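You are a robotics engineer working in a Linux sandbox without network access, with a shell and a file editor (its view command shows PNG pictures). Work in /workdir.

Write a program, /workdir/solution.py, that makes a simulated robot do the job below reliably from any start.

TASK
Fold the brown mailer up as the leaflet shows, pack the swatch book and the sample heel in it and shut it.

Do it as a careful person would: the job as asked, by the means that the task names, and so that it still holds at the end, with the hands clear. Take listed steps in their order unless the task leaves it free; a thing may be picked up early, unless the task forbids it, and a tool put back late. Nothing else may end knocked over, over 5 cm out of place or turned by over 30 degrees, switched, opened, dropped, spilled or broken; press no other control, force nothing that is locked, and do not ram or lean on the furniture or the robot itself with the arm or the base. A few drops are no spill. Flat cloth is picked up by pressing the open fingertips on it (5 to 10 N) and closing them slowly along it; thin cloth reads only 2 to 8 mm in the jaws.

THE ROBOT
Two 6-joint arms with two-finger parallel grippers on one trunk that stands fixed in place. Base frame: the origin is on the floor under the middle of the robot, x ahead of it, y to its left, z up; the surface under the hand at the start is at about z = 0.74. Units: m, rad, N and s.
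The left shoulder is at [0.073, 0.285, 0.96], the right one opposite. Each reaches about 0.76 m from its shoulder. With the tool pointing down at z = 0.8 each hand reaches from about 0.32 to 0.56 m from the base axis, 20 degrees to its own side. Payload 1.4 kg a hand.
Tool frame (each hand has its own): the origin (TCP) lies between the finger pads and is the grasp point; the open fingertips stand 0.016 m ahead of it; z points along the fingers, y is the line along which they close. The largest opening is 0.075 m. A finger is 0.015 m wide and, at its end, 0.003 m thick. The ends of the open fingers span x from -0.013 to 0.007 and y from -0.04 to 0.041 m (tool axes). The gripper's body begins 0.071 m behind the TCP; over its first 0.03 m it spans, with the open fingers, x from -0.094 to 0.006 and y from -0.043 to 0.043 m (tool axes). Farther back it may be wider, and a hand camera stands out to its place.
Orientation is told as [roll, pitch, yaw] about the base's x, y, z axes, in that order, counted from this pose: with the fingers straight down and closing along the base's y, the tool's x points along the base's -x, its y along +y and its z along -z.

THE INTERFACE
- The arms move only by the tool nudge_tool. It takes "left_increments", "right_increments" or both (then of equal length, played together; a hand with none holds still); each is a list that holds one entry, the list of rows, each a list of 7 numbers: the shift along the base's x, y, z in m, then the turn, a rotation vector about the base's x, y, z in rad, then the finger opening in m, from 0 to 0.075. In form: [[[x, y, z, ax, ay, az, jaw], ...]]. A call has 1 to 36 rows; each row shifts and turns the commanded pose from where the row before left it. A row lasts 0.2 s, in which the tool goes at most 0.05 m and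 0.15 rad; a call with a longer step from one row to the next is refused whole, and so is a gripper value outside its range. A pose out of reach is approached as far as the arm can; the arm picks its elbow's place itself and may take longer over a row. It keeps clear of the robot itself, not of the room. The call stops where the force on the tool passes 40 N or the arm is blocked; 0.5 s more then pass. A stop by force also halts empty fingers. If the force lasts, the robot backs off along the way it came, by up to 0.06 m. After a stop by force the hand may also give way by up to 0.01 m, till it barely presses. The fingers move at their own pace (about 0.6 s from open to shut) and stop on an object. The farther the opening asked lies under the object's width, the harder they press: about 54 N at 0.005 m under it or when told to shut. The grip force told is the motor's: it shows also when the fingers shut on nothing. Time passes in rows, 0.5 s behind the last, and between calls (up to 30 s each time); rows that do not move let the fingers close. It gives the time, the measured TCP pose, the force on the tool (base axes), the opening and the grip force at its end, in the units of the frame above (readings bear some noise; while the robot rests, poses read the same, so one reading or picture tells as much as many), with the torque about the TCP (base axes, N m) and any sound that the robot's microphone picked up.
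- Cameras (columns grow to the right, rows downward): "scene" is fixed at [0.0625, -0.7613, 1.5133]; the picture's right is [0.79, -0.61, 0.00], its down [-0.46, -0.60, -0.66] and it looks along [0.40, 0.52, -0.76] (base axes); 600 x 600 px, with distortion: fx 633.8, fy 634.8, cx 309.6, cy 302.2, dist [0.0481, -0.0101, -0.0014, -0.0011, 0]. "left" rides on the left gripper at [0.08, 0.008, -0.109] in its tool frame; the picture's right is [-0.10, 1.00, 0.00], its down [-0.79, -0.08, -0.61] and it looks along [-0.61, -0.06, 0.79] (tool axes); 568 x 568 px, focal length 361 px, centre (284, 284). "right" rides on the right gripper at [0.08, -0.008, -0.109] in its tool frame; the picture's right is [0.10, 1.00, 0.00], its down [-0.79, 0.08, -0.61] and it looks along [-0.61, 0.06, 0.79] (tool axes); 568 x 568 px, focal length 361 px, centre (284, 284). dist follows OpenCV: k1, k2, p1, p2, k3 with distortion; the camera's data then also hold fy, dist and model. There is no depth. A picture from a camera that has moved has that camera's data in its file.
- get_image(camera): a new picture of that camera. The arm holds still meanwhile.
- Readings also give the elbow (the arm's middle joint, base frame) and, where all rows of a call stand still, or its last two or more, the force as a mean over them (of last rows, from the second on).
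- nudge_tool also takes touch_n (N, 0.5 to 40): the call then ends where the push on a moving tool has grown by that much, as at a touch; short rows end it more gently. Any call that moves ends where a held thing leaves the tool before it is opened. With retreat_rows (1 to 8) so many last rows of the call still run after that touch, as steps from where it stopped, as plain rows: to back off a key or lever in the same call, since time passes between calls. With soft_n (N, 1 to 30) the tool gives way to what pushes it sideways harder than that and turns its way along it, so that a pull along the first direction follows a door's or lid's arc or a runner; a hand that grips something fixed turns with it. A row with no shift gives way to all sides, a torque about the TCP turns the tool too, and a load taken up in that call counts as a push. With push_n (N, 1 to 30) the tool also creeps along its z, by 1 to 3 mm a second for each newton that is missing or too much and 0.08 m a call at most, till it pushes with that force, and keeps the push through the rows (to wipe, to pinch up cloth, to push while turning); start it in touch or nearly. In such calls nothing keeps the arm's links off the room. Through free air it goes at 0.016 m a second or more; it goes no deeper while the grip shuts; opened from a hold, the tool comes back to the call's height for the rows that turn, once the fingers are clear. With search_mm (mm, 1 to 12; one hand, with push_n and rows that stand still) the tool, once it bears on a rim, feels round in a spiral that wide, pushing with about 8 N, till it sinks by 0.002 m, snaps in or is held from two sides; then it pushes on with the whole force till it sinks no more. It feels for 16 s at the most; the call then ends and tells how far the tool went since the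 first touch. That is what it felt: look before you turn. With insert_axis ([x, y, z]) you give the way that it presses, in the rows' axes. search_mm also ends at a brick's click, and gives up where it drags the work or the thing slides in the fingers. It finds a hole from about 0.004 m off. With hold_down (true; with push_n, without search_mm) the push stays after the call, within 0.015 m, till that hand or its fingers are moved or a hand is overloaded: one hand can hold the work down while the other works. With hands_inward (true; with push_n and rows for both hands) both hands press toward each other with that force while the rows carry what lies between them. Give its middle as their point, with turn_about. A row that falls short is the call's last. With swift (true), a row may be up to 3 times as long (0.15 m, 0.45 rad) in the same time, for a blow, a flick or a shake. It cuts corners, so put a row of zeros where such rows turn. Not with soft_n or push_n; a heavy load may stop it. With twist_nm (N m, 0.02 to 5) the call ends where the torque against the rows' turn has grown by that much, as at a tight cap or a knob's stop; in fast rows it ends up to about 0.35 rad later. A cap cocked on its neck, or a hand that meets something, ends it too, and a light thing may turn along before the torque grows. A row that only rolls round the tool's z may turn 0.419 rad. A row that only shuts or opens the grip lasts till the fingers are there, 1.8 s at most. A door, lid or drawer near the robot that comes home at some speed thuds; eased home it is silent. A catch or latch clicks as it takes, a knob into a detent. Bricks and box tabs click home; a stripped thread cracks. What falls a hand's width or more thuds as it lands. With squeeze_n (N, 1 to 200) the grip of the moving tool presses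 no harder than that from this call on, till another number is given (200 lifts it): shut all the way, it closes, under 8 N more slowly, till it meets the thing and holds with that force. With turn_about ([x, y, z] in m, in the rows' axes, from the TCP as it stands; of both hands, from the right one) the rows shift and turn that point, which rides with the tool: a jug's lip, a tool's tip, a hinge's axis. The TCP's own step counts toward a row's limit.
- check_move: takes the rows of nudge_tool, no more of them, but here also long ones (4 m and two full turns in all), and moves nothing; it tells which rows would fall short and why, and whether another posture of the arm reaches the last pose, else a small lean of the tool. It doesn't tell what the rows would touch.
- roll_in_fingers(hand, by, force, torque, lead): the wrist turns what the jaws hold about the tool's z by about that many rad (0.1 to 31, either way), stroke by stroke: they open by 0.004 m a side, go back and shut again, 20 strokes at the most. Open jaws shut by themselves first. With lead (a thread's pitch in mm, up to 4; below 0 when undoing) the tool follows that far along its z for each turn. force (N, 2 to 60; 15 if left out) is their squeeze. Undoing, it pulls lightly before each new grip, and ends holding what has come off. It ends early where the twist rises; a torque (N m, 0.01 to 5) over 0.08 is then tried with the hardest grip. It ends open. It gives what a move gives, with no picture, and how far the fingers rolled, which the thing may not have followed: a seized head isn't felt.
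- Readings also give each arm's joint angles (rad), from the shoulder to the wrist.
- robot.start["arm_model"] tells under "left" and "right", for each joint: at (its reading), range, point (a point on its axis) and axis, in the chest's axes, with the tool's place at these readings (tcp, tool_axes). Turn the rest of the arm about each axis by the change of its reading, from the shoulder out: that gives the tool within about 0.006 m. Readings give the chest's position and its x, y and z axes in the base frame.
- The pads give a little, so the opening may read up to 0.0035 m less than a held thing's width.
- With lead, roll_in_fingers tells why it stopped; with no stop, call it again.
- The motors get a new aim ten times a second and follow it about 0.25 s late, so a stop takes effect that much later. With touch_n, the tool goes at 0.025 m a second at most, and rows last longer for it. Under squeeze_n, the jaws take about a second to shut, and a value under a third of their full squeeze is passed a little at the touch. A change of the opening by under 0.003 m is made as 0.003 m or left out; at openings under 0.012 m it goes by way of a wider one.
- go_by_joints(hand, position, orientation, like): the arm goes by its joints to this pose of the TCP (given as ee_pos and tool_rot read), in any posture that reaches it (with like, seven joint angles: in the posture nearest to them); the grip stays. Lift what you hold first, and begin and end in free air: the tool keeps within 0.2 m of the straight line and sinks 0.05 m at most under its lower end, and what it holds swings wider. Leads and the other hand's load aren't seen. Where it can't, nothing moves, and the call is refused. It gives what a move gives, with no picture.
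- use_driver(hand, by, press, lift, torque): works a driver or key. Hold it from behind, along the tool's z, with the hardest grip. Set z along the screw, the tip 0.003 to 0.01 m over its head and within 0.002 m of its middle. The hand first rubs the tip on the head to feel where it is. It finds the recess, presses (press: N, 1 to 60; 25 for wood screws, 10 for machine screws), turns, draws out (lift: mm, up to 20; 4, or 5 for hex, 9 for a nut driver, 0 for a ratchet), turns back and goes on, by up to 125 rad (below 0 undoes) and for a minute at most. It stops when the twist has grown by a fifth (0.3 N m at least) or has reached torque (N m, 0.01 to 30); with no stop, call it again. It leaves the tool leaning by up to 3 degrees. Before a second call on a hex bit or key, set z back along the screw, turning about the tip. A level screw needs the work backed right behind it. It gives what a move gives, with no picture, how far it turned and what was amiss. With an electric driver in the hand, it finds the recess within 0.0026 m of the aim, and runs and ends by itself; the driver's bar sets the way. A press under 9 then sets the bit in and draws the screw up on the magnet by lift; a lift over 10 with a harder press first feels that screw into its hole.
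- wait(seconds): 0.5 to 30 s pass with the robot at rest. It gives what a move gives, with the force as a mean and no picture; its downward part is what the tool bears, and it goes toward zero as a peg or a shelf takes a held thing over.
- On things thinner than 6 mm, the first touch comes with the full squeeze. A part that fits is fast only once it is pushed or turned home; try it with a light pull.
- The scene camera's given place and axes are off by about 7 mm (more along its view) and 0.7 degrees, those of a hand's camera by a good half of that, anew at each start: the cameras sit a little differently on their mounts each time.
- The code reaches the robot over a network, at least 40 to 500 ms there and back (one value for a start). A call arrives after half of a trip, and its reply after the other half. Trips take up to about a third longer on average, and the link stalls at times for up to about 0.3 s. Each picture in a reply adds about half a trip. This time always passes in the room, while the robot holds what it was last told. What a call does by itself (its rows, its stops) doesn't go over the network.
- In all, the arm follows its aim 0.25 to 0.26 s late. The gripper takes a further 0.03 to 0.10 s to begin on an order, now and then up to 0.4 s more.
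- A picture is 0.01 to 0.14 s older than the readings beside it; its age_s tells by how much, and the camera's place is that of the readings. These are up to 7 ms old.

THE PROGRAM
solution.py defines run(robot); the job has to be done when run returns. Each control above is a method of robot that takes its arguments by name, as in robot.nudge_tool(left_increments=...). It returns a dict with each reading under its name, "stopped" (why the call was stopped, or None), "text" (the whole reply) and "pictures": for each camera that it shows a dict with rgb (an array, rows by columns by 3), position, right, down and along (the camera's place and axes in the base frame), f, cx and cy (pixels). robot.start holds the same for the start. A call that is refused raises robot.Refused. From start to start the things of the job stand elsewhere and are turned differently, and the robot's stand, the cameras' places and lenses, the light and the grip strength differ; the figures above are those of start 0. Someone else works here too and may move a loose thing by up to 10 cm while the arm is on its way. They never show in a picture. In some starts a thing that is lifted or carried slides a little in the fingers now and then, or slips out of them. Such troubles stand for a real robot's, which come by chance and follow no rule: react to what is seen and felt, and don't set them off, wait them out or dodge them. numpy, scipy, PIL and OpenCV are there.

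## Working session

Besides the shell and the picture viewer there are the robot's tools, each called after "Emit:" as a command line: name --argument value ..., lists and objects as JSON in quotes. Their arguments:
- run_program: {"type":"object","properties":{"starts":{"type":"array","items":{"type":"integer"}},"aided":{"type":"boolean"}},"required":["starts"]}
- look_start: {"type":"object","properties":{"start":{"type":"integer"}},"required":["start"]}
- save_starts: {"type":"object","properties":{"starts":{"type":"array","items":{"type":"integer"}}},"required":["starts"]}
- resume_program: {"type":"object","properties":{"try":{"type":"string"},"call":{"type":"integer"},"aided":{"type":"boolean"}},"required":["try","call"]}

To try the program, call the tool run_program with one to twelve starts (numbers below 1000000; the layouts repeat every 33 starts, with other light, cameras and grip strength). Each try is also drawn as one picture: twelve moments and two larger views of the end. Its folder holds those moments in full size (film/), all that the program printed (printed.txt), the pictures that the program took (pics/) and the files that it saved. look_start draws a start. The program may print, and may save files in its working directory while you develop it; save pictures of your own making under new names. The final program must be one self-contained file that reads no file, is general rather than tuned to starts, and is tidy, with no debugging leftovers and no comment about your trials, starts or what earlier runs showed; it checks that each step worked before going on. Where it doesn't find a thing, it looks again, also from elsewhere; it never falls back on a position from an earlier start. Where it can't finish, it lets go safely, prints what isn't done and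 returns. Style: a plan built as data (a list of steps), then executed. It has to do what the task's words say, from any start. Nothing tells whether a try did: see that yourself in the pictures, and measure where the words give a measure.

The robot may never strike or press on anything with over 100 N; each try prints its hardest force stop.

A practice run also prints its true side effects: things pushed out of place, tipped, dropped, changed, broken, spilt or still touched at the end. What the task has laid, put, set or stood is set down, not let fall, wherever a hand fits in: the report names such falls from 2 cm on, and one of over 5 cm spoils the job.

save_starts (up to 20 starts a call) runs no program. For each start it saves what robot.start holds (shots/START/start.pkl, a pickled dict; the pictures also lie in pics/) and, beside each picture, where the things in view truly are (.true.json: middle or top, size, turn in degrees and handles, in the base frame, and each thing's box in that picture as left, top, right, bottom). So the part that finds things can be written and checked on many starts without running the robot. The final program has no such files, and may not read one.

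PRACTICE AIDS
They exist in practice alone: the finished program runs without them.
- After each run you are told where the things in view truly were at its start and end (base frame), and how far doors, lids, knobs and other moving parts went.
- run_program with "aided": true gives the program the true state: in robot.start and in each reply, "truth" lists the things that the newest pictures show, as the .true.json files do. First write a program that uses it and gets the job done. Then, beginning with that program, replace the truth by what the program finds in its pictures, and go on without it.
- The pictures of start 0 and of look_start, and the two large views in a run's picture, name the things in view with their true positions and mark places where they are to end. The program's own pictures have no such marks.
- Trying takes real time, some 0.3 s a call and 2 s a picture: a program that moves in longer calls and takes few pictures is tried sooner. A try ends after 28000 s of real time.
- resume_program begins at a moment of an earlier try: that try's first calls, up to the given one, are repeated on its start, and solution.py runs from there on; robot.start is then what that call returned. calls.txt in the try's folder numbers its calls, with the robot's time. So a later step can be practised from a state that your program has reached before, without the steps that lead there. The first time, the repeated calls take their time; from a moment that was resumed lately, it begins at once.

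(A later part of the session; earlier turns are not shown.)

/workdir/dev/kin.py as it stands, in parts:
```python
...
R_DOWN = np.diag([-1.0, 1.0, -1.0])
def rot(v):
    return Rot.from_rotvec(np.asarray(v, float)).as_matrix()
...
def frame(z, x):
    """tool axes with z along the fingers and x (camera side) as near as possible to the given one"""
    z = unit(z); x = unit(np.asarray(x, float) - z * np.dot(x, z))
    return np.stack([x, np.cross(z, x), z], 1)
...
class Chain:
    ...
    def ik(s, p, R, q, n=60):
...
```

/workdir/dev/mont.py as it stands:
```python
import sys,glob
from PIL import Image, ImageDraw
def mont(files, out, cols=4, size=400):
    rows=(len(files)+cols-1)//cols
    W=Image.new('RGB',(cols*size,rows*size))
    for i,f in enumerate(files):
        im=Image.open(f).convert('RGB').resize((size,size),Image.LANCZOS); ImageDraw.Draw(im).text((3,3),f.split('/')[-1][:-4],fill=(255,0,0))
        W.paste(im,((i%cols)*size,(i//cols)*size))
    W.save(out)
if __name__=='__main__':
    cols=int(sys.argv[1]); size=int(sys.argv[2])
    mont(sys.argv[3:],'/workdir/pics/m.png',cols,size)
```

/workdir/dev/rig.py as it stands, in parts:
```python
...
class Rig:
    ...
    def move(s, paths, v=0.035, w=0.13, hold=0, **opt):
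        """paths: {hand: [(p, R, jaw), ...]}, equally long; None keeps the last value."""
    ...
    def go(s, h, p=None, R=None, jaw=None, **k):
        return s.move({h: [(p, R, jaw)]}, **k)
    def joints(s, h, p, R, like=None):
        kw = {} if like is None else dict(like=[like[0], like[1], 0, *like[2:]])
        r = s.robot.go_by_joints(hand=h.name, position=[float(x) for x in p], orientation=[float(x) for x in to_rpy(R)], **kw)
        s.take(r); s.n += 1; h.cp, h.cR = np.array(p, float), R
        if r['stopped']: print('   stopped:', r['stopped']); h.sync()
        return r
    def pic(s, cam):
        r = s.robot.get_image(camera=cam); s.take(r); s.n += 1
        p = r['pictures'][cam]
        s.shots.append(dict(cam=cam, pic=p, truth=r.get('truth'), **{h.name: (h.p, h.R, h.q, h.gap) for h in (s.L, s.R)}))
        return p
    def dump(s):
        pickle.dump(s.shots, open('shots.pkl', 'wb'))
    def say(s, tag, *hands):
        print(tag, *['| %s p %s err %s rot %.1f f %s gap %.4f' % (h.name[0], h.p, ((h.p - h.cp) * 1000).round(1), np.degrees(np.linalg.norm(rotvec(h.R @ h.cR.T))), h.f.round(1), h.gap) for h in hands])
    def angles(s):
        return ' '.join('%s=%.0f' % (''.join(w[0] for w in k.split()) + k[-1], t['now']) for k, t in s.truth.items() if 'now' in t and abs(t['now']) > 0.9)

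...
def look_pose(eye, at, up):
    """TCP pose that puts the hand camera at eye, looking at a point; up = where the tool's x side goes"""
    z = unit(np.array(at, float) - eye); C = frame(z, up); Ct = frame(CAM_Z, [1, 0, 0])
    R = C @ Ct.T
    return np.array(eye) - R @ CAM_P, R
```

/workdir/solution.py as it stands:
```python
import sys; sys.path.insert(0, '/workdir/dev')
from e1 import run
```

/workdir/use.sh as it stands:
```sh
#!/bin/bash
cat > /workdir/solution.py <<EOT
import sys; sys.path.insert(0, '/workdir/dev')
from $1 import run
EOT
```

```bash
cd /workdir/dev && cat > e2.py <<'EOF'
from rig import *
def run(robot):
    g = Rig(robot); L, R = g.L, g.R
    g.move({L: [([0.3, 0.32, 1.0], R_DOWN)], R: [([0.3, -0.35, 1.0], R_DOWN)]})
    P = np.array([0.38, -0.12, 0.93])
    p, Rr = look_pose(np.array([0.40, 0.2, 0.98]), [0.42, -0.12, 1.08], [0.7, 0, -0.7])
    q, e = L.chain.ik(p, Rr, [0.5,-0.1,2.4,-0.3,1.05,-1.06]); print(p, e, q)
    g.joints(L, p, Rr)
    g.go(R, P, R_DOWN)
    for yaw in [0, 0.8, 1.57, -0.8, -1.57]:
        for jaw in [0.075, 0.0]:
            g.go(R, P + np.array([0.044, 0, 0]) - rot([0, 0, yaw]) @ np.array([0.044, 0, 0]), rot([0, 0, yaw]) @ R_DOWN, jaw, hold=4); g.pic('left')
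    g.dump()
EOF
/workdir/use.sh e2
```

```text
(no output)
```

Emit:
run_program --starts '[0]'

```text
start 0: the program ran to its end; ended at 42 s after 23 calls; force stops 0; side effects: none; picture: runs/005_start0/film.png
truly, at the start (base frame, m): brown mailer middle [0.33, -0.109, 0.741], turned -84.0 degrees; swatch book middle [0.415, 0.182, 0.748], turned -70.0 degrees; brown mailer inside top [0.334, -0.109, 0.743], turned -84.0 degrees; sample heel middle [0.379, -0.516, 0.748], turned 25.0 degrees; brown mailer left outer wall middle [0.315, 0.025, 0.741], turned to 0.0 degrees (shut 90.0, open 0.0); brown mailer left wall top middle [0.311, 0.059, 0.741], turned to 0.0 degrees (shut 90.0, open 0.0); brown mailer left front ear middle [0.222, 0.008, 0.741], turned to -0.0 degrees (shut 90.0, open 0.0); brown mailer left inner wall middle [0.307, 0.094, 0.741], turned to 0.0 degrees (shut 90.0, open 0.0); brown mailer left back ear middle [0.409, 0.029, 0.741], turned to 0.0 degrees (shut 90.0, open 0.0); brown mailer front wall middle [0.235, -0.12, 0.741], turned to 0.0 degrees (shut 90.0, open 0.0); brown mailer right wall top middle [0.349, -0.278, 0.741], turned to 0.0 degrees (shut 90.0, open 0.0); brown mailer right inner wall middle [0.353, -0.312, 0.741], turned to 0.0 degrees (shut 90.0, open 0.0); brown mailer back wall middle [0.425, -0.099, 0.741], turned to -0.0 degrees (shut 90.0, open 0.0); brown mailer right outer wall middle [0.345, -0.243, 0.741], turned to 0.0 degrees (shut 90.0, open 0.0); brown mailer right front ear middle [0.251, -0.248, 0.741], turned to -0.0 degrees (shut 90.0, open 0.0); brown mailer right back ear middle [0.438, -0.227, 0.741], turned to 0.0 degrees (shut 90.0, open 0.0)
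truly, at the end (base frame, m): brown mailer middle [0.33, -0.109, 0.741], turned -84.0 degrees; swatch book middle [0.415, 0.182, 0.748], turned -70.0 degrees; brown mailer inside top [0.334, -0.109, 0.743], turned -84.0 degrees; sample heel middle [0.379, -0.516, 0.748], turned 25.0 degrees; brown mailer back wall middle [0.425, -0.099, 0.741], turned to -0.0 degrees (shut 90.0, open 0.0); brown mailer lid middle [0.518, -0.088, 0.741], turned to 0.0 degrees (shut 90.0, open 0.0); brown mailer left back ear middle [0.409, 0.029, 0.741], turned to 0.0 degrees (shut 90.0, open 0.0); brown mailer left lid wing middle [0.507, 0.027, 0.741], turned to 0.0 degrees (shut 90.0, open 0.0); brown mailer right back ear middle [0.438, -0.227, 0.741], turned to 0.0 degrees (shut 90.0, open 0.0); brown mailer left outer wall middle [0.315, 0.025, 0.741], turned to 0.0 degrees (shut 90.0, open 0.0); brown mailer right lid wing middle [0.532, -0.203, 0.741], turned to 0.0 degrees (shut 90.0, open 0.0); brown mailer left wall top middle [0.311, 0.059, 0.741], turned to 0.0 degrees (shut 90.0, open 0.0); brown mailer tuck flap middle [0.608, -0.078, 0.741], turned to -0.0 degrees (shut 90.0, open 0.0); brown mailer right outer wall middle [0.345, -0.243, 0.741], turned to 0.0 degrees (shut 90.0, open 0.0); brown mailer front wall middle [0.235, -0.12, 0.741], turned to 0.0 degrees (shut 90.0, open 0.0); brown mailer left inner wall middle [0.307, 0.094, 0.741], turned to 0.0 degrees (shut 90.0, open 0.0)
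truly, parts that move: brown mailer left outer wall turns from 90 (shut) to 0 (open) degrees: 0 at the start, 0 to 0 on the way, 0 at the end; brown mailer left wall top turns from 90 (shut) to 0 (open) degrees: 0 at the start, 0 to 0 on the way, 0 at the end; brown mailer left front ear turns from 90 (shut) to 0 (open) degrees: -0 at the start, -0 to -0 on the way, -0 at the end; brown mailer left inner wall turns from 90 (shut) to 0 (open) degrees: 0 at the start, 0 to 0 on the way, 0 at the end; brown mailer left back ear turns from 90 (shut) to 0 (open) degrees: 0 at the start, 0 to 0 on the way, 0 at the end; brown mailer front wall turns from 90 (shut) to 0 (open) degrees: 0 at the start, 0 to 0 on the way, 0 at the end; brown mailer right wall top turns from 90 (shut) to 0 (open) degrees: 0 at the start, 0 to 0 on the way, 0 at the end; brown mailer right inner wall turns from 90 (shut) to 0 (open) degrees: 0 at the start, 0 to 0 on the way, 0 at the end
[0.4104 0.0707 1.018 ] 1.0000034885603516e-07 [ 0.4131 -0.1631  2.5021 -0.5551  0.9468 -0.8925]
```

```bash
cd /workdir; d=$(ls -d runs/* | tail -1); python3 dev/mont.py 4 500 $(ls $d/pics/*left.png | tail -n +2)
```

```text
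(no output)
```

View /workdir/pics/m.png

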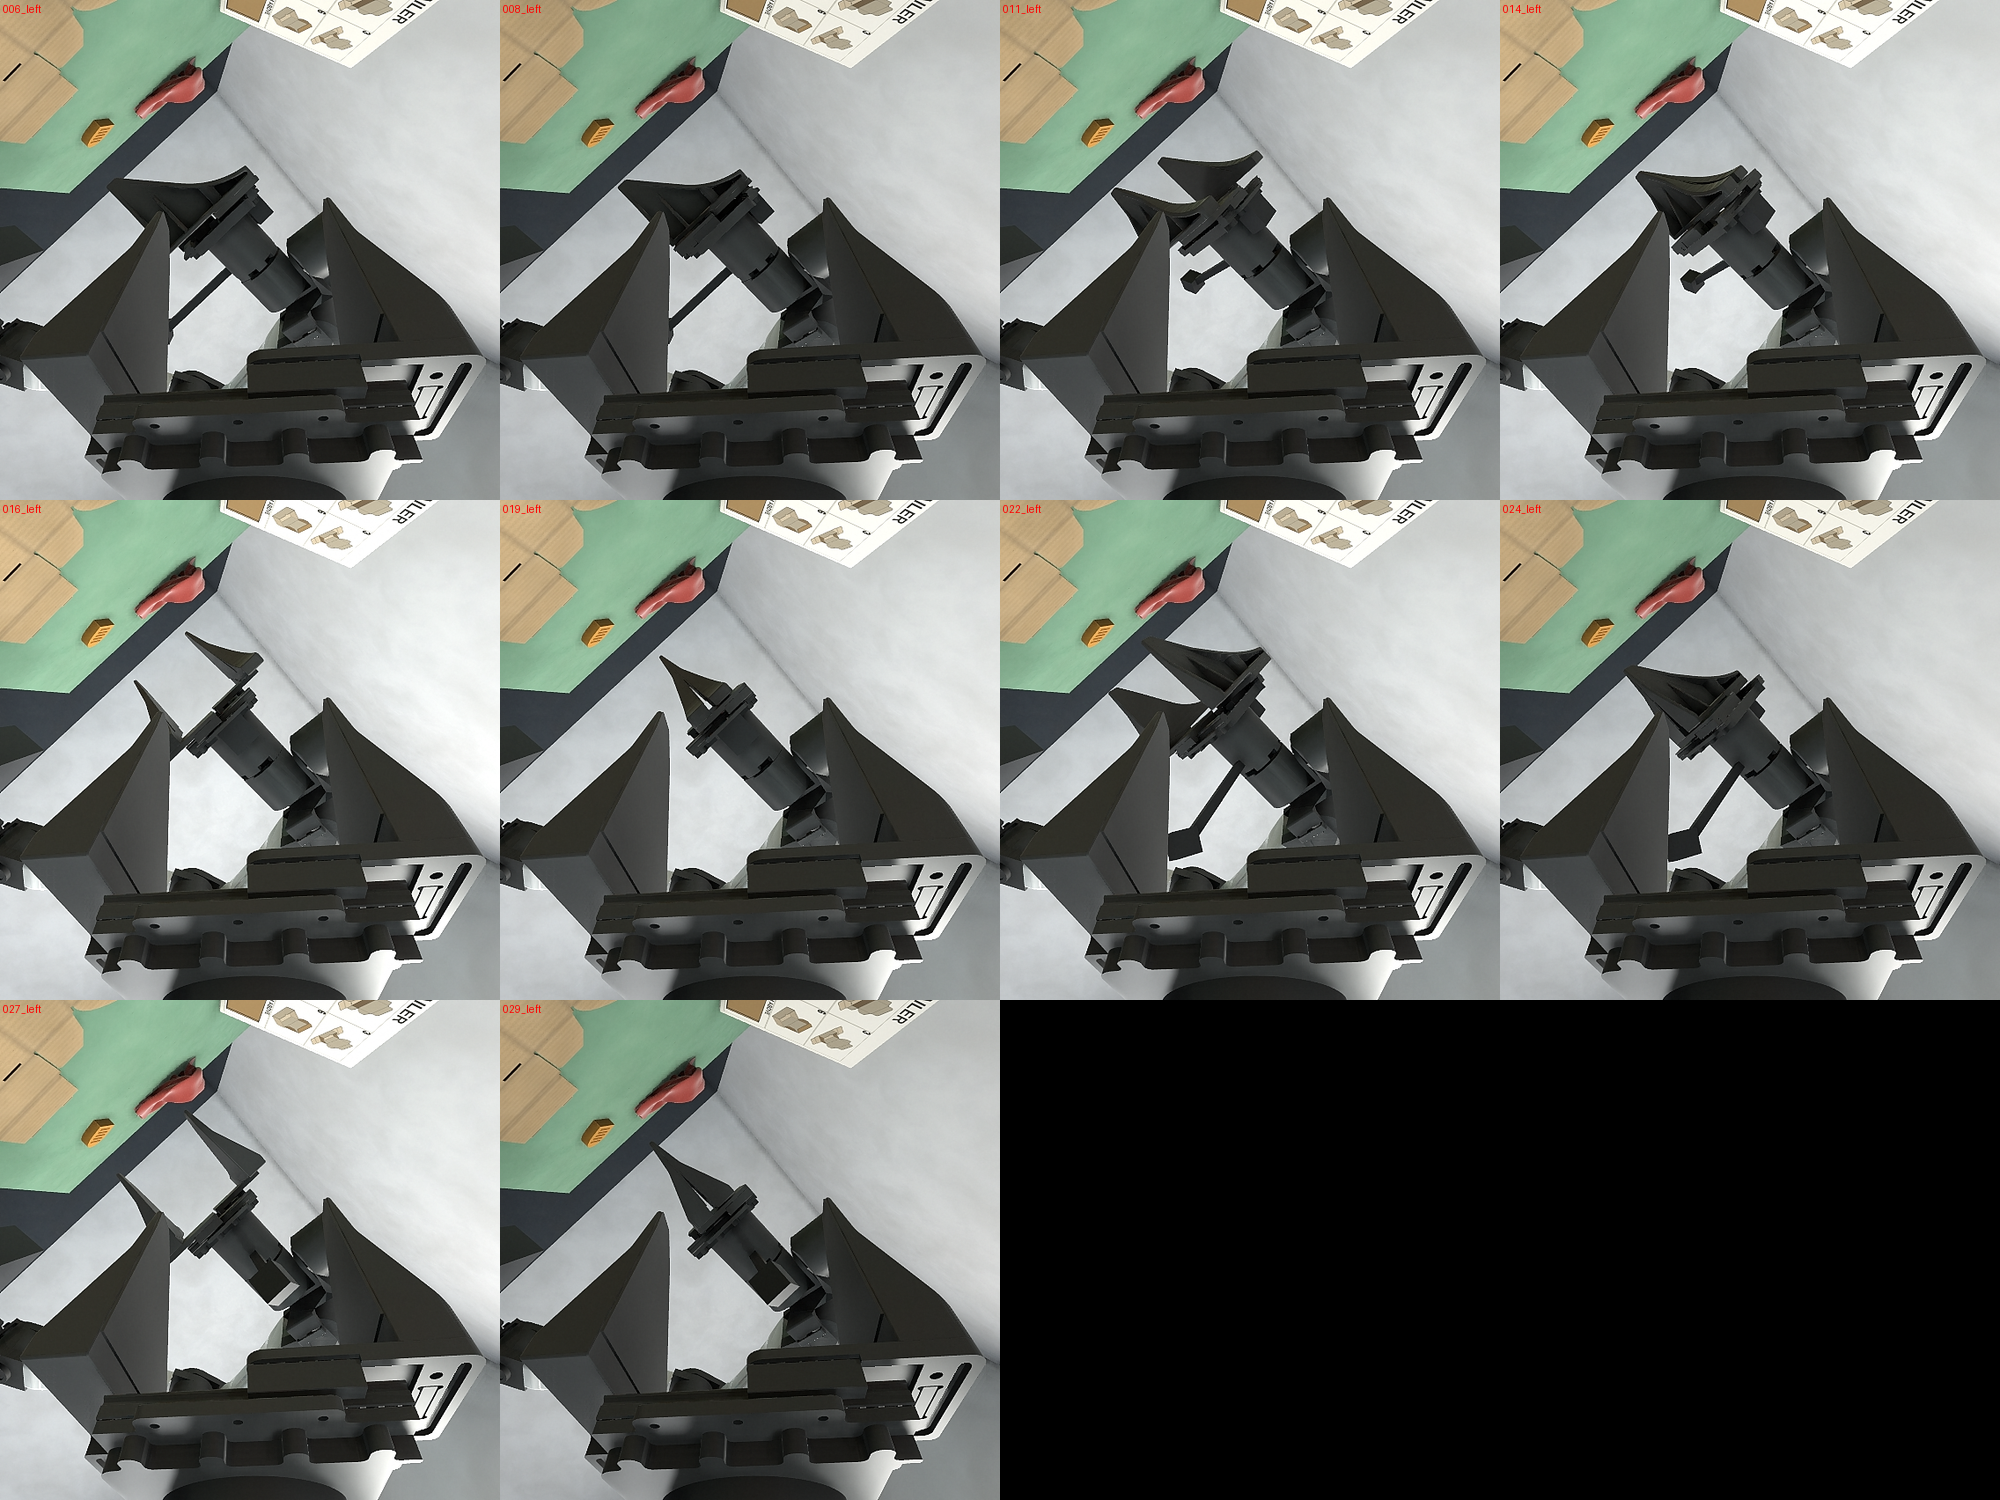

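```bash
cd /workdir/dev && cat > rect.py <<'EOF'
from rig import *
import cv2
def project(pic, P):
    d = np.asarray(P, float) - pic['position']
    x = d @ pic['right']; y = d @ pic['down']; z = d @ pic['along']
    x = x / z; y = y / z
    if 'dist' in pic:
        k1, k2, p1, p2, k3 = pic['dist']; r2 = x * x + y * y; k = 1 + r2 * (k1 + r2 * (k2 + r2 * k3))
        x, y = x * k + 2 * p1 * x * y + p2 * (r2 + 2 * x * x), y * k + p1 * (r2 + 2 * y * y) + 2 * p2 * x * y
    return np.stack([pic['cx'] + pic['f'] * x, pic['cy'] + pic.get('fy', pic['f']) * y], -1)
def rectify(pic, o, a, b, ra, rb, res=0.0004, grid=0.01, gamma=1.0):
    A = np.arange(ra[0], ra[1], res); B = np.arange(rb[0], rb[1], res)
    P = o + A[None, :, None] * a + B[:, None, None] * b
    uv = project(pic, P).astype(np.float32) - 0.5
    im = cv2.remap(pic['rgb'], uv[..., 0], uv[..., 1], cv2.INTER_CUBIC)
    im = (255 * (im / 255.0) ** gamma).astype(np.uint8)
    if grid:
        ov = im.copy()
        for k in range(int(np.ceil(ra[0] / grid)), int(ra[1] / grid) + 1):
            x = int(round((k * grid - ra[0]) / res)); cv2.line(ov, (x, 0), (x, len(B)), (255, 0, 0) if k % 5 == 0 else (0, 0, 255), 1)
            if k % 2 == 0: cv2.putText(ov, str(round(k * grid * 1000)), (x + 1, 10), 0, 0.35, (0, 0, 0))
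        for k in range(int(np.ceil(rb[0] / grid)), int(rb[1] / grid) + 1):
            y = int(round((k * grid - rb[0]) / res)); cv2.line(ov, (0, y), (len(A), y), (255, 0, 0) if k % 5 == 0 else (0, 0, 255), 1)
            if k % 2 == 0: cv2.putText(ov, str(round(k * grid * 1000)), (1, y - 1), 0, 0.35, (0, 0, 0))
        im = cv2.addWeighted(im, 0.55, ov, 0.45, 0)
    return im
def save(name, im): cv2.imwrite('/workdir/pics/' + name, im[..., ::-1])
EOF
cat > t3.py <<'EOF'
from rect import *
S=pickle.load(open('../runs/005_start0/shots.pkl','rb'))
ims=[]
for i,ax,off in [(1,0,0),(4,1,-0.02),(5,1,-0.02)]:
    p,R,q,gap=S[i]['right']
    ims.append(rectify(S[i]['pic'],p+R[:,0]*off,R[:,ax],R[:,2],(-0.13,0.11),(-0.24,0.04),gamma=0.5))
save('m.png',np.hstack(ims))
EOF
python3 t3.py
```

```text
(no output)
```

View /workdir/pics/m.png

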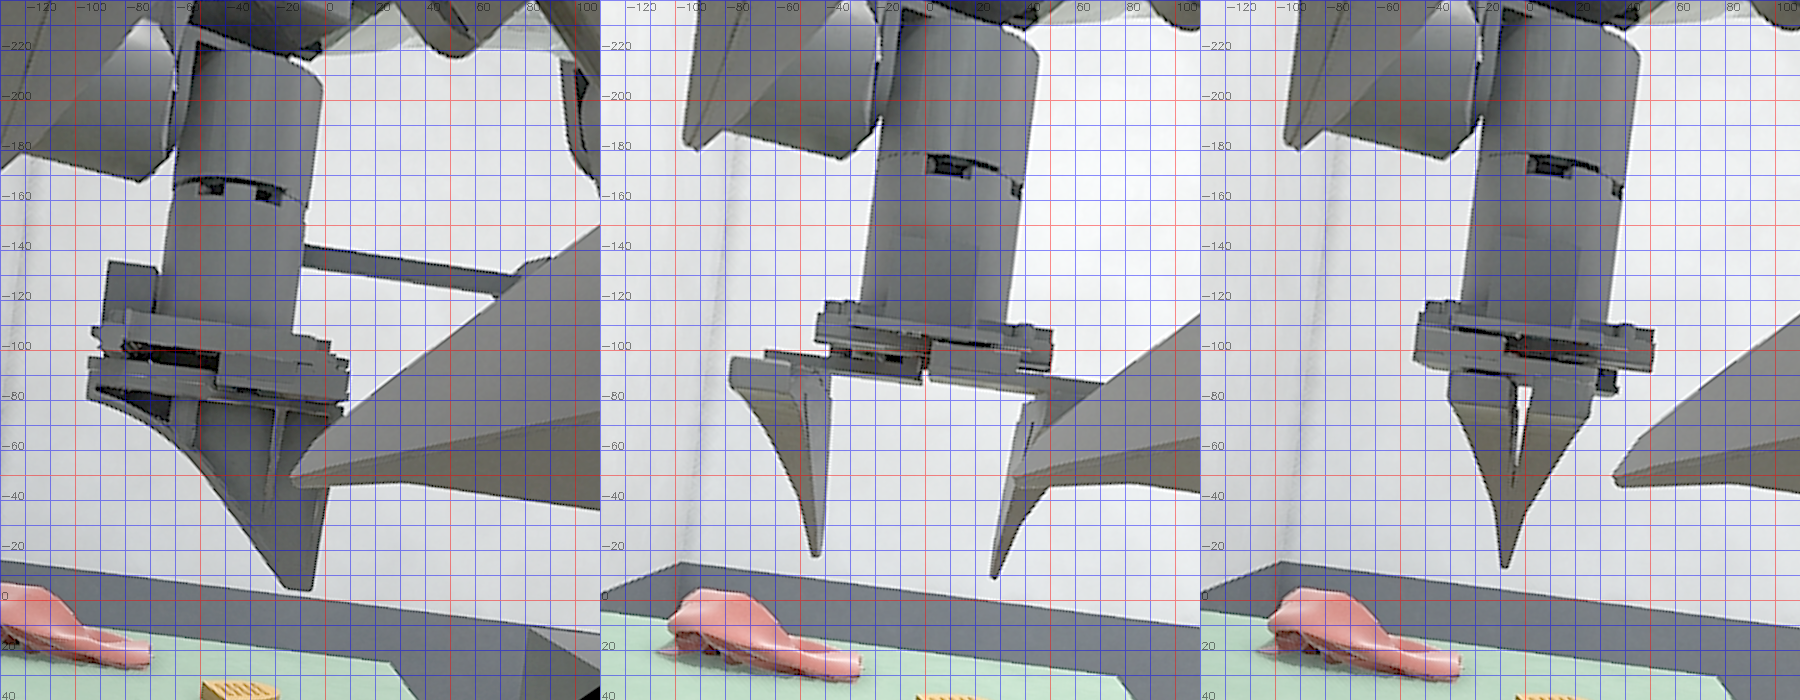

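```bash
cd /workdir
cd dev && cat > e3.py <<'EOF'
from rig import *
def run(robot):
    g = Rig(robot); L, R = g.L, g.R
    m = g.truth['brown mailer']; a = np.radians(m['yaw'] + 90)
    U = np.array([np.cos(a), np.sin(a), 0]); V = np.array([-np.sin(a), np.cos(a), 0]); Z = np.array([0, 0, 1.0])
    O = np.array([*m['centre'][:2], 0.74])
    B = lambda u, v, z: O + u * U + v * V + z * Z
    def tip(p, Rr): return p - 0.016 * Rr[:, 2]
    RL = rot([0, 0, -0.6]) @ R_DOWN
    # right: tilted 40 deg, pointing inward, flat side of the finger upward
    RR = frame(V * np.sin(0.7) - Z * np.cos(0.7), -U)
    g.move({L: [(tip(B(0, 0.04, 0.05), RL), RL, 0.0)], R: [(tip(B(0, -0.26, 0.05), RR), RR, 0.0)]}, hold=2)
    g.say('above', L, R)
    for h in (L, R):
        g.go(h, h.cp - 0.03 * Z)
        for k in range(14):
            g.go(h, h.cp - 0.0025 * Z, hold=2); g.say('down tipz %.4f' % (h.p + 0.016 * h.R[:, 2])[2], h)
            if h.p[2] - h.cp[2] > (0.008 if h is L else 0.003): break
    g.pic('right'); g.pic('scene')
    for k in range(12):
        g.go(R, R.cp + 0.003 * V, hold=2); g.say('in %.4f' % ((R.p + 0.016 * R.R[:, 2] - O) @ V), R)
        if (R.cp - R.p) @ V > 0.008: break
    g.pic('right'); print(g.angles(), g.truth['brown mailer'])
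    for k in range(6):
        g.go(R, R.cp + 0.005 * Z + 0.001 * V, hold=2); g.say('up', R); g.pic('right'); print(g.angles())
    g.pic('scene')
    g.dump()
EOF
/workdir/use.sh e3
```

```text
(no output)
```

Emit:
run_program --starts '[0]' --aided true

```text
start 0: the program ran to its end; ended at 54 s after 41 calls; force stops 0; side effects: mailer is still touched; picture: runs/006_start0/film.png
truly, at the start (base frame, m): brown mailer middle [0.33, -0.109, 0.741], turned -84.0 degrees; swatch book middle [0.415, 0.182, 0.748], turned -70.0 degrees; brown mailer inside top [0.334, -0.109, 0.743], turned -84.0 degrees; sample heel middle [0.379, -0.516, 0.748], turned 25.0 degrees; brown mailer left outer wall middle [0.315, 0.025, 0.741], turned to 0.0 degrees (shut 90.0, open 0.0); brown mailer left wall top middle [0.311, 0.059, 0.741], turned to 0.0 degrees (shut 90.0, open 0.0); brown mailer left front ear middle [0.222, 0.008, 0.741], turned to -0.0 degrees (shut 90.0, open 0.0); brown mailer left inner wall middle [0.307, 0.094, 0.741], turned to 0.0 degrees (shut 90.0, open 0.0); brown mailer left back ear middle [0.409, 0.029, 0.741], turned to 0.0 degrees (shut 90.0, open 0.0); brown mailer front wall middle [0.235, -0.12, 0.741], turned to 0.0 degrees (shut 90.0, open 0.0); brown mailer right wall top middle [0.349, -0.278, 0.741], turned to 0.0 degrees (shut 90.0, open 0.0); brown mailer right inner wall middle [0.353, -0.312, 0.741], turned to 0.0 degrees (shut 90.0, open 0.0); brown mailer back wall middle [0.425, -0.099, 0.741], turned to -0.0 degrees (shut 90.0, open 0.0); brown mailer right outer wall middle [0.345, -0.243, 0.741], turned to 0.0 degrees (shut 90.0, open 0.0); brown mailer right front ear middle [0.251, -0.248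, 0.741], turned to -0.0 degrees (shut 90.0, open 0.0); brown mailer right back ear middle [0.438, -0.227, 0.741], turned to 0.0 degrees (shut 90.0, open 0.0)
truly, at the end (base frame, m): brown mailer middle [0.33, -0.109, 0.741], turned -84.0 degrees; swatch book middle [0.415, 0.182, 0.748], turned -70.0 degrees; brown mailer inside top [0.334, -0.109, 0.743], turned -84.0 degrees; sample heel middle [0.379, -0.516, 0.748], turned 25.0 degrees; brown mailer right inner wall middle [0.353, -0.312, 0.741], turned to 0.0 degrees (shut 90.0, open 0.0); brown mailer left outer wall middle [0.315, 0.025, 0.741], turned to 0.0 degrees (shut 90.0, open 0.0); brown mailer right wall top middle [0.349, -0.278, 0.741], turned to 0.0 degrees (shut 90.0, open 0.0); brown mailer back wall middle [0.425, -0.099, 0.741], turned to -0.0 degrees (shut 90.0, open 0.0); brown mailer left back ear middle [0.409, 0.029, 0.741], turned to 0.0 degrees (shut 90.0, open 0.0); brown mailer left wall top middle [0.311, 0.059, 0.741], turned to 0.0 degrees (shut 90.0, open 0.0); brown mailer right outer wall middle [0.345, -0.243, 0.741], turned to -0.0 degrees (shut 90.0, open 0.0); brown mailer front wall middle [0.235, -0.12, 0.741], turned to 0.0 degrees (shut 90.0, open 0.0); brown mailer left front ear middle [0.222, 0.008, 0.741], turned to 0.0 degrees (shut 90.0, open 0.0); brown mailer left inner wall middle [0.307, 0.094, 0.741], turned to 0.0 degrees (shut 90.0, open 0.0); brown mailer right front ear middle [0.251, -0.248, 0.741], turned to -0.0 degrees (shut 90.0, open 0.0); brown mailer right back ear middle [0.438, -0.227, 0.741], turned to -0.0 degrees (shut 90.0, open 0.0)
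truly, parts that move: brown mailer left outer wall turns from 90 (shut) to 0 (open) degrees: 0 at the start, 0 to 0 on the way, 0 at the end; brown mailer left wall top turns from 90 (shut) to 0 (open) degrees: 0 at the start, 0 to 0 on the way, 0 at the end; brown mailer left front ear turns from 90 (shut) to 0 (open) degrees: -0 at the start, -0 to -0 on the way, 0 at the end; brown mailer left inner wall turns from 90 (shut) to 0 (open) degrees: 0 at the start, 0 to 0 on the way, 0 at the end; brown mailer left back ear turns from 90 (shut) to 0 (open) degrees: 0 at the start, 0 to 0 on the way, 0 at the end; brown mailer front wall turns from 90 (shut) to 0 (open) degrees: 0 at the start, 0 to 0 on the way, 0 at the end; brown mailer right wall top turns from 90 (shut) to 0 (open) degrees: 0 at the start, 0 to 0 on the way, 0 at the end; brown mailer right inner wall turns from 90 (shut) to 0 (open) degrees: 0 at the start, 0 to 0 on the way, 0 at the end
| l p [ 0.3277 -0.0707  0.7647] err [ 1.9 -1.5  3.7] rot 0.3 f [-0.6  0.2  0.3] gap 0.0000
down tipz 0.7483 | l p [ 0.328  -0.0712  0.7643] err [ 2.2 -2.   5.8] rot 0.3 f [-0.9  1.2  1. ] gap 0.0000
down tipz 0.7479 | l p [ 0.3281 -0.0713  0.7639] err [ 2.3 -2.1  7.9] rot 0.3 f [-0.9  1.2  1.8] gap 0.0000
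down tipz 0.7478 | l p [ 0.3282 -0.0718  0.7638] err [ 2.4 -2.6 10.3] rot 0.4 f [ 1.6 -0.8  3.5] gap 0.0000
down tipz 0.7562 | r p [ 0.3575 -0.3769  0.7685] err [-0.8  0.9 -1.2] rot 0.5 f [-1.   1.   0.2] gap 0.0000
down tipz 0.7548 | r p [ 0.3575 -0.3767  0.7671] err [-0.8  1.1 -0.1] rot 0.5 f [-0.3  0.5  0.4] gap 0.0000
down tipz 0.7525 | r p [ 0.3573 -0.3768  0.7648] err [-1.   1.   0.1] rot 0.4 f [-0.3  0.2  0.5] gap 0.0000
down tipz 0.7506 | r p [ 0.3586 -0.3776  0.7629] err [0.3 0.2 0.7] rot 0.5 f [0.1 0.2 0.4] gap 0.0000
down tipz 0.7486 | r p [ 0.3576 -0.3767  0.7609] err [-0.7  1.1  1.2] rot 0.4 f [-0.9  0.8  0.4] gap 0.0000
down tipz 0.7466 | r p [ 0.3583 -0.3771  0.7589] err [0.  0.7 1.7] rot 0.4 f [ 0.2 -0.   0.4] gap 0.0000
down tipz 0.7441 | r p [ 0.3572 -0.3764  0.7564] err [-1.1  1.4  1.7] rot 0.5 f [-0.8  0.2  0.6] gap 0.0000
down tipz 0.7420 | r p [ 0.3574 -0.3767  0.7543] err [-0.9  1.1  2.1] rot 0.5 f [-0.8  0.4  1.9] gap 0.0000
down tipz 0.7419 | r p [ 0.3574 -0.3767  0.7542] err [-0.9  1.1  4.5] rot 0.5 f [-0.4  0.4  2.1] gap 0.0000
in -0.2583 | r p [ 0.3575 -0.3761  0.7538] err [-0.4 -1.3  4.1] rot 0.4 f [-0.3 -0.9  1.5] gap 0.0000
in -0.2573 | r p [ 0.358  -0.3751  0.7542] err [ 0.4 -3.2  4.5] rot 0.5 f [ 0.2 -2.1  2.4] gap 0.0000
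in -0.2569 | r p [ 0.358  -0.3746  0.7542] err [ 0.7 -5.7  4.5] rot 0.7 f [ 0.4 -3.   1.9] gap 0.0000
in -0.2562 | r p [ 0.3578 -0.3739  0.7541] err [ 0.8 -8.   4.4] rot 0.8 f [ 0.7 -3.2  2.1] gap 0.0000
 {'name': 'brown mailer', 'centre': [0.33, -0.109, 0.741], 'size': [0.206, 0.128, 0.003], 'yaw': -84.0, 'tilt': 0, 'foot_top_z': [0.74, 0.743]}
up | r p [ 0.356  -0.368   0.7548] err [-0.9 -3.1  0.1] rot 0.6 f [ 1.  -0.9 -0.4] gap 0.0000

up | r p [ 0.3549 -0.3642  0.7576] err [-1.9 -0.3 -2.1] rot 0.5 f [ 0.9 -0.9 -1. ] gap 0.0000

up | r p [ 0.3566 -0.3642  0.7625] err [-0.1 -1.3 -2.2] rot 0.3 f [ 1.2 -1.  -0.4] gap 0.0000

up | r p [ 0.3567 -0.3645  0.7677] err [ 0.1 -2.6 -2. ] rot 0.3 f [ 0.8 -0.8 -0.4] gap 0.0000

up | r p [ 0.3559 -0.3624  0.7717] err [-0.6 -1.5 -3. ] rot 0.2 f [ 0.1 -0.3 -0.4] gap 0.0000

up | r p [ 0.3565 -0.3615  0.7767] err [ 0.1 -1.6 -3. ] rot 0.3 f [ 0.6 -1.  -1.2] gap 0.0000
```

```bash
cd /workdir; d=$(ls -d runs/* | tail -1); cat $d/printed.txt; python3 dev/mont.py 4 400 $(ls $d/pics/*.png | tail -n +4)
```

```text
above | l p [ 0.3293 -0.07    0.8101] err [ 3.5 -0.8  4.1] rot 0.5 f [-1.8  3.  -0.4] gap 0.0000 | r p [ 0.3559 -0.3756  0.7988] err [-2.4  2.2 -3.4] rot 0.4 f [-1.4  1.   0.1] gap 0.0000
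down tipz 0.7604 | l p [ 0.3282 -0.0712  0.7764] err [ 2.4 -2.   2.9] rot 0.3 f [ 1.  -1.5  0. ] gap 0.0000
down tipz 0.7582 | l p [ 0.3283 -0.0712  0.7742] err [ 2.5 -2.   3.2] rot 0.3 f [0.1 0.1 0.1] gap 0.0000
down tipz 0.7568 | l p [ 0.3285 -0.0711  0.7728] err [ 2.7 -1.9  4.3] rot 0.4 f [ 0.1 -0.2  0.7] gap 0.0000
down tipz 0.7525 | l p [ 0.3283 -0.0708  0.7685] err [ 2.5 -1.6  2.5] rot 0.3 f [ 0.6 -0.9  0.4] gap 0.0000
down tipz 0.7507 | l p [ 0.3278 -0.0708  0.7667] err [ 2.  -1.6  3.2] rot 0.3 f [-0.   0.1  0. ] gap 0.0000
down tipz 0.7487 | l p [ 0.3277 -0.0707  0.7647] err [ 1.9 -1.5  3.7] rot 0.3 f [-0.6  0.2  0.3] gap 0.0000
down tipz 0.7483 | l p [ 0.328  -0.0712  0.7643] err [ 2.2 -2.   5.8] rot 0.3 f [-0.9  1.2  1. ] gap 0.0000
down tipz 0.7479 | l p [ 0.3281 -0.0713  0.7639] err [ 2.3 -2.1  7.9] rot 0.3 f [-0.9  1.2  1.8] gap 0.0000
down tipz 0.7478 | l p [ 0.3282 -0.0718  0.7638] err [ 2.4 -2.6 10.3] rot 0.4 f [ 1.6 -0.8  3.5] gap 0.0000
down tipz 0.7562 | r p [ 0.3575 -0.3769  0.7685] err [-0.8  0.9 -1.2] rot 0.5 f [-1.   1.   0.2] gap 0.0000
down tipz 0.7548 | r p [ 0.3575 -0.3767  0.7671] err [-0.8  1.1 -0.1] rot 0.5 f [-0.3  0.5  0.4] gap 0.0000
down tipz 0.7525 | r p [ 0.3573 -0.3768  0.7648] err [-1.   1.   0.1] rot 0.4 f [-0.3  0.2  0.5] gap 0.0000
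down tipz 0.7506 | r p [ 0.3586 -0.3776  0.7629] err [0.3 0.2 0.7] rot 0.5 f [0.1 0.2 0.4] gap 0.0000
down tipz 0.7486 | r p [ 0.3576 -0.3767  0.7609] err [-0.7  1.1  1.2] rot 0.4 f [-0.9  0.8  0.4] gap 0.0000
down tipz 0.7466 | r p [ 0.3583 -0.3771  0.7589] err [0.  0.7 1.7] rot 0.4 f [ 0.2 -0.   0.4] gap 0.0000
down tipz 0.7441 | r p [ 0.3572 -0.3764  0.7564] err [-1.1  1.4  1.7] rot 0.5 f [-0.8  0.2  0.6] gap 0.0000
down tipz 0.7420 | r p [ 0.3574 -0.3767  0.7543] err [-0.9  1.1  2.1] rot 0.5 f [-0.8  0.4  1.9] gap 0.0000
down tipz 0.7419 | r p [ 0.3574 -0.3767  0.7542] err [-0.9  1.1  4.5] rot 0.5 f [-0.4  0.4  2.1] gap 0.0000
in -0.2583 | r p [ 0.3575 -0.3761  0.7538] err [-0.4 -1.3  4.1] rot 0.4 f [-0.3 -0.9  1.5] gap 0.0000
in -0.2573 | r p [ 0.358  -0.3751  0.7542] err [ 0.4 -3.2  4.5] rot 0.5 f [ 0.2 -2.1  2.4] gap 0.0000
in -0.2569 | r p [ 0.358  -0.3746  0.7542] err [ 0.7 -5.7  4.5] rot 0.7 f [ 0.4 -3.   1.9] gap 0.0000
in -0.2562 | r p [ 0.3578 -0.3739  0.7541] err [ 0.8 -8.   4.4] rot 0.8 f [ 0.7 -3.2  2.1] gap 0.0000
 {'name': 'brown mailer', 'centre': [0.33, -0.109, 0.741], 'size': [0.206, 0.128, 0.003], 'yaw': -84.0, 'tilt': 0, 'foot_top_z': [0.74, 0.743]}
up | r p [ 0.356  -0.368   0.7548] err [-0.9 -3.1  0.1] rot 0.6 f [ 1.  -0.9 -0.4] gap 0.0000

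up | r p [ 0.3549 -0.3642  0.7576] err [-1.9 -0.3 -2.1] rot 0.5 f [ 0.9 -0.9 -1. ] gap 0.0000

up | r p [ 0.3566 -0.3642  0.7625] err [-0.1 -1.3 -2.2] rot 0.3 f [ 1.2 -1.  -0.4] gap 0.0000

up | r p [ 0.3567 -0.3645  0.7677] err [ 0.1 -2.6 -2. ] rot 0.3 f [ 0.8 -0.8 -0.4] gap 0.0000

up | r p [ 0.3559 -0.3624  0.7717] err [-0.6 -1.5 -3. ] rot 0.2 f [ 0.1 -0.3 -0.4] gap 0.0000

up | r p [ 0.3565 -0.3615  0.7767] err [ 0.1 -1.6 -3. ] rot 0.3 f [ 0.6 -1.  -1.2] gap 0.0000
```

View /workdir/pics/m.png

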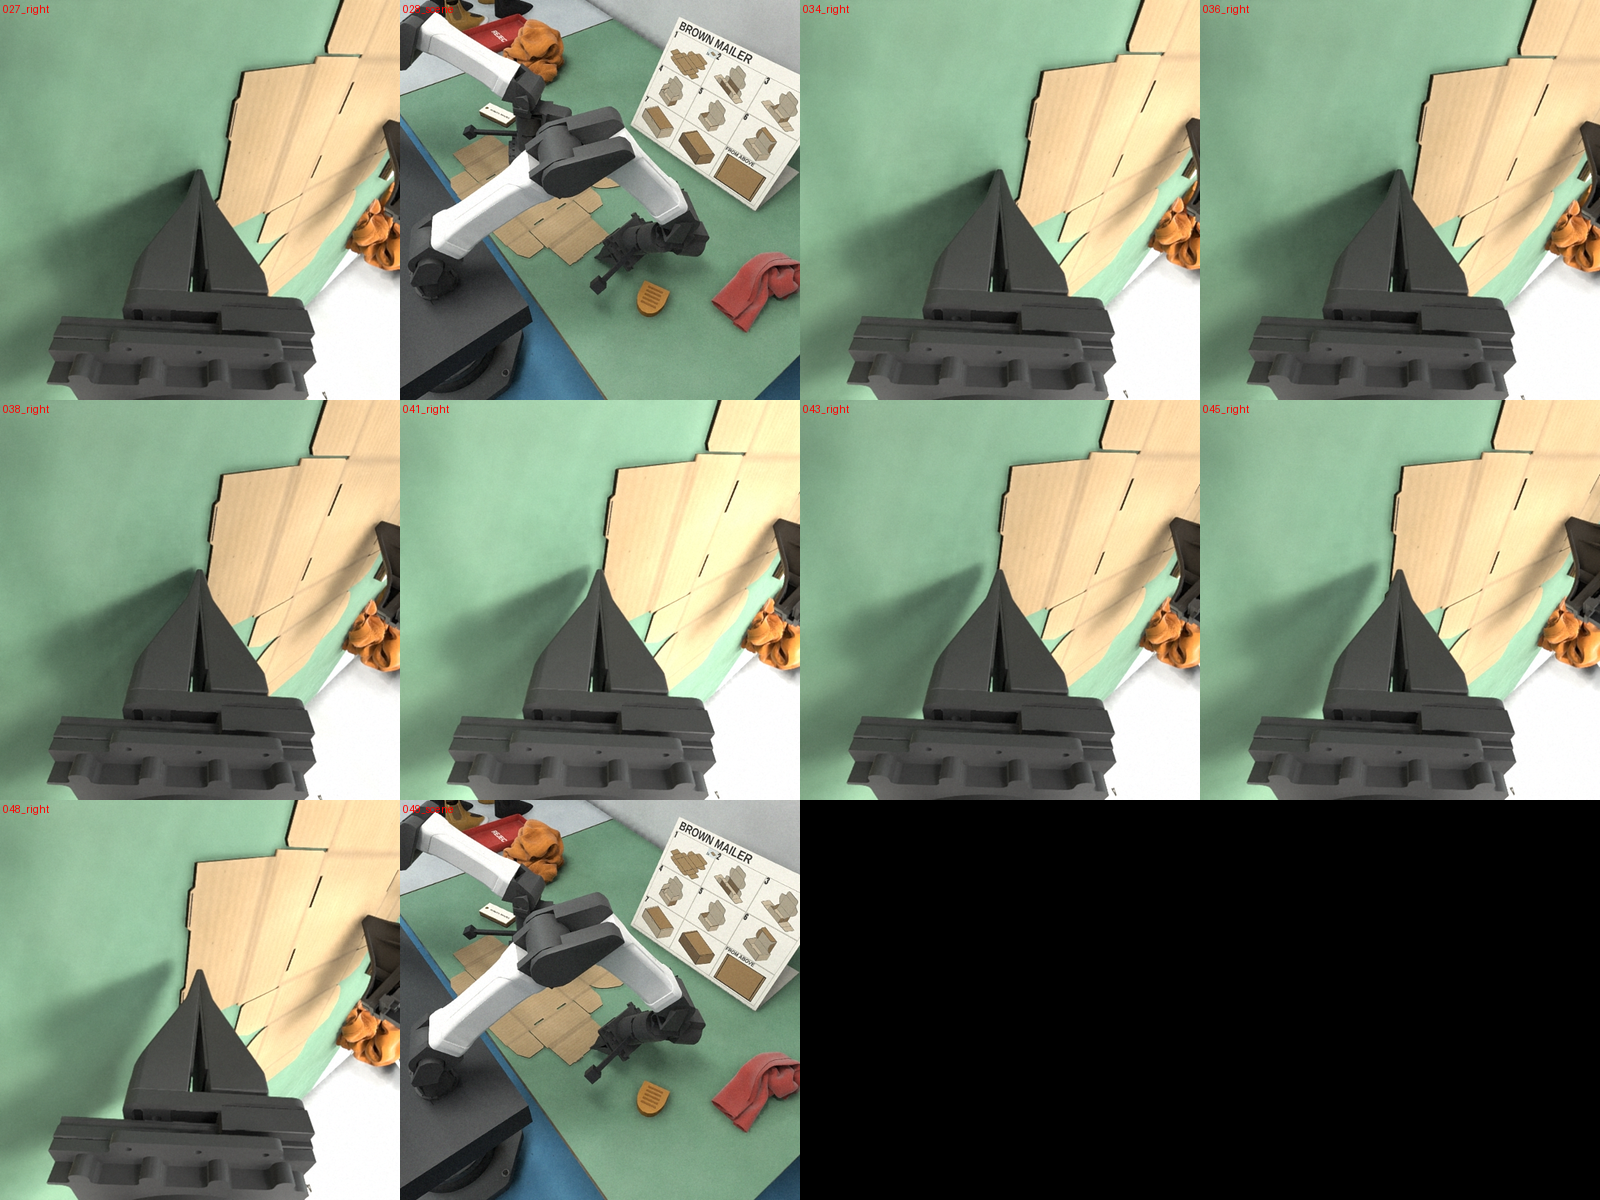

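```bash
cd /workdir/dev && cat >> rig.py <<'EOF'

Z = np.array([0, 0, 1.0])
def tcp(p, R): return np.asarray(p) - 0.016 * R[:, 2]
def tip_of(h): return h.p + 0.016 * h.R[:, 2]
def land(g, h, reach=0.03):
    """lower the hand till it stops; leaves it just touching; returns tip position"""
    for k in range(12):
        p0 = h.p.copy(); g.go(h, h.cp - 0.005 * Z, hold=1)
        if p0[2] - h.p[2] < 0.0012 and h.p[2] - h.cp[2] > 0.005: break
    return tip_of(h)
def truth_frame(g):
    m = g.truth['brown mailer']; a = np.radians(m['yaw'] + 90)
    U = np.array([np.cos(a), np.sin(a), 0]); V = np.array([-np.sin(a), np.cos(a), 0])
    O = np.array([*m['centre'][:2], 0.74])
    return O, U, V, (lambda u, v, z: O + u * U + v * V + z * Z)
EOF
cat > e3.py <<'EOF'
from rig import *
def run(robot):
    g = Rig(robot); L, R = g.L, g.R
    O, U, V, B = truth_frame(g)
    RL = rot([0, 0, -0.6]) @ R_DOWN
    RR = frame(V * np.sin(0.7) - Z * np.cos(0.7), -U)
    g.move({L: [(tcp(B(0, 0.04, 0.05), RL), RL, 0.0)], R: [(tcp(B(0, -0.255, 0.05), RR), RR, 0.0)]}, hold=2)
    g.move({L: [(tcp(B(0, 0.04, -0.015), RL),)], R: [(tcp(B(0, -0.255, 0.012), RR),)]}, v=0.01)
    land(g, R); g.go(R, np.r_[R.cp[:2], R.p[2] - 0.002])
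    for k in range(5):
        g.go(R, R.cp + 0.006 * V, v=0.003, hold=1); g.say('in %.4f' % ((tip_of(R) - O) @ V), R)
    g.pic('right'); print(g.angles())
    for k in range(6):
        g.go(R, R.cp + 0.006 * Z + 0.002 * V, v=0.003, hold=2); g.say('up', R); g.pic('right'); print(g.angles())
    g.pic('scene')
    g.dump()
EOF
/workdir/use.sh e3; cat > /workdir/last.sh <<'EOF'
#!/bin/bash
# montage of the pictures of the newest run: cols size [skip]
cd /workdir; d=$(ls -d runs/* | tail -1); python3 dev/mont.py ${1:-4} ${2:-400} $(ls $d/pics/*.png | tail -n +${3:-4})
EOF
chmod +x /workdir/last.sh
```

```text
(no output)
```

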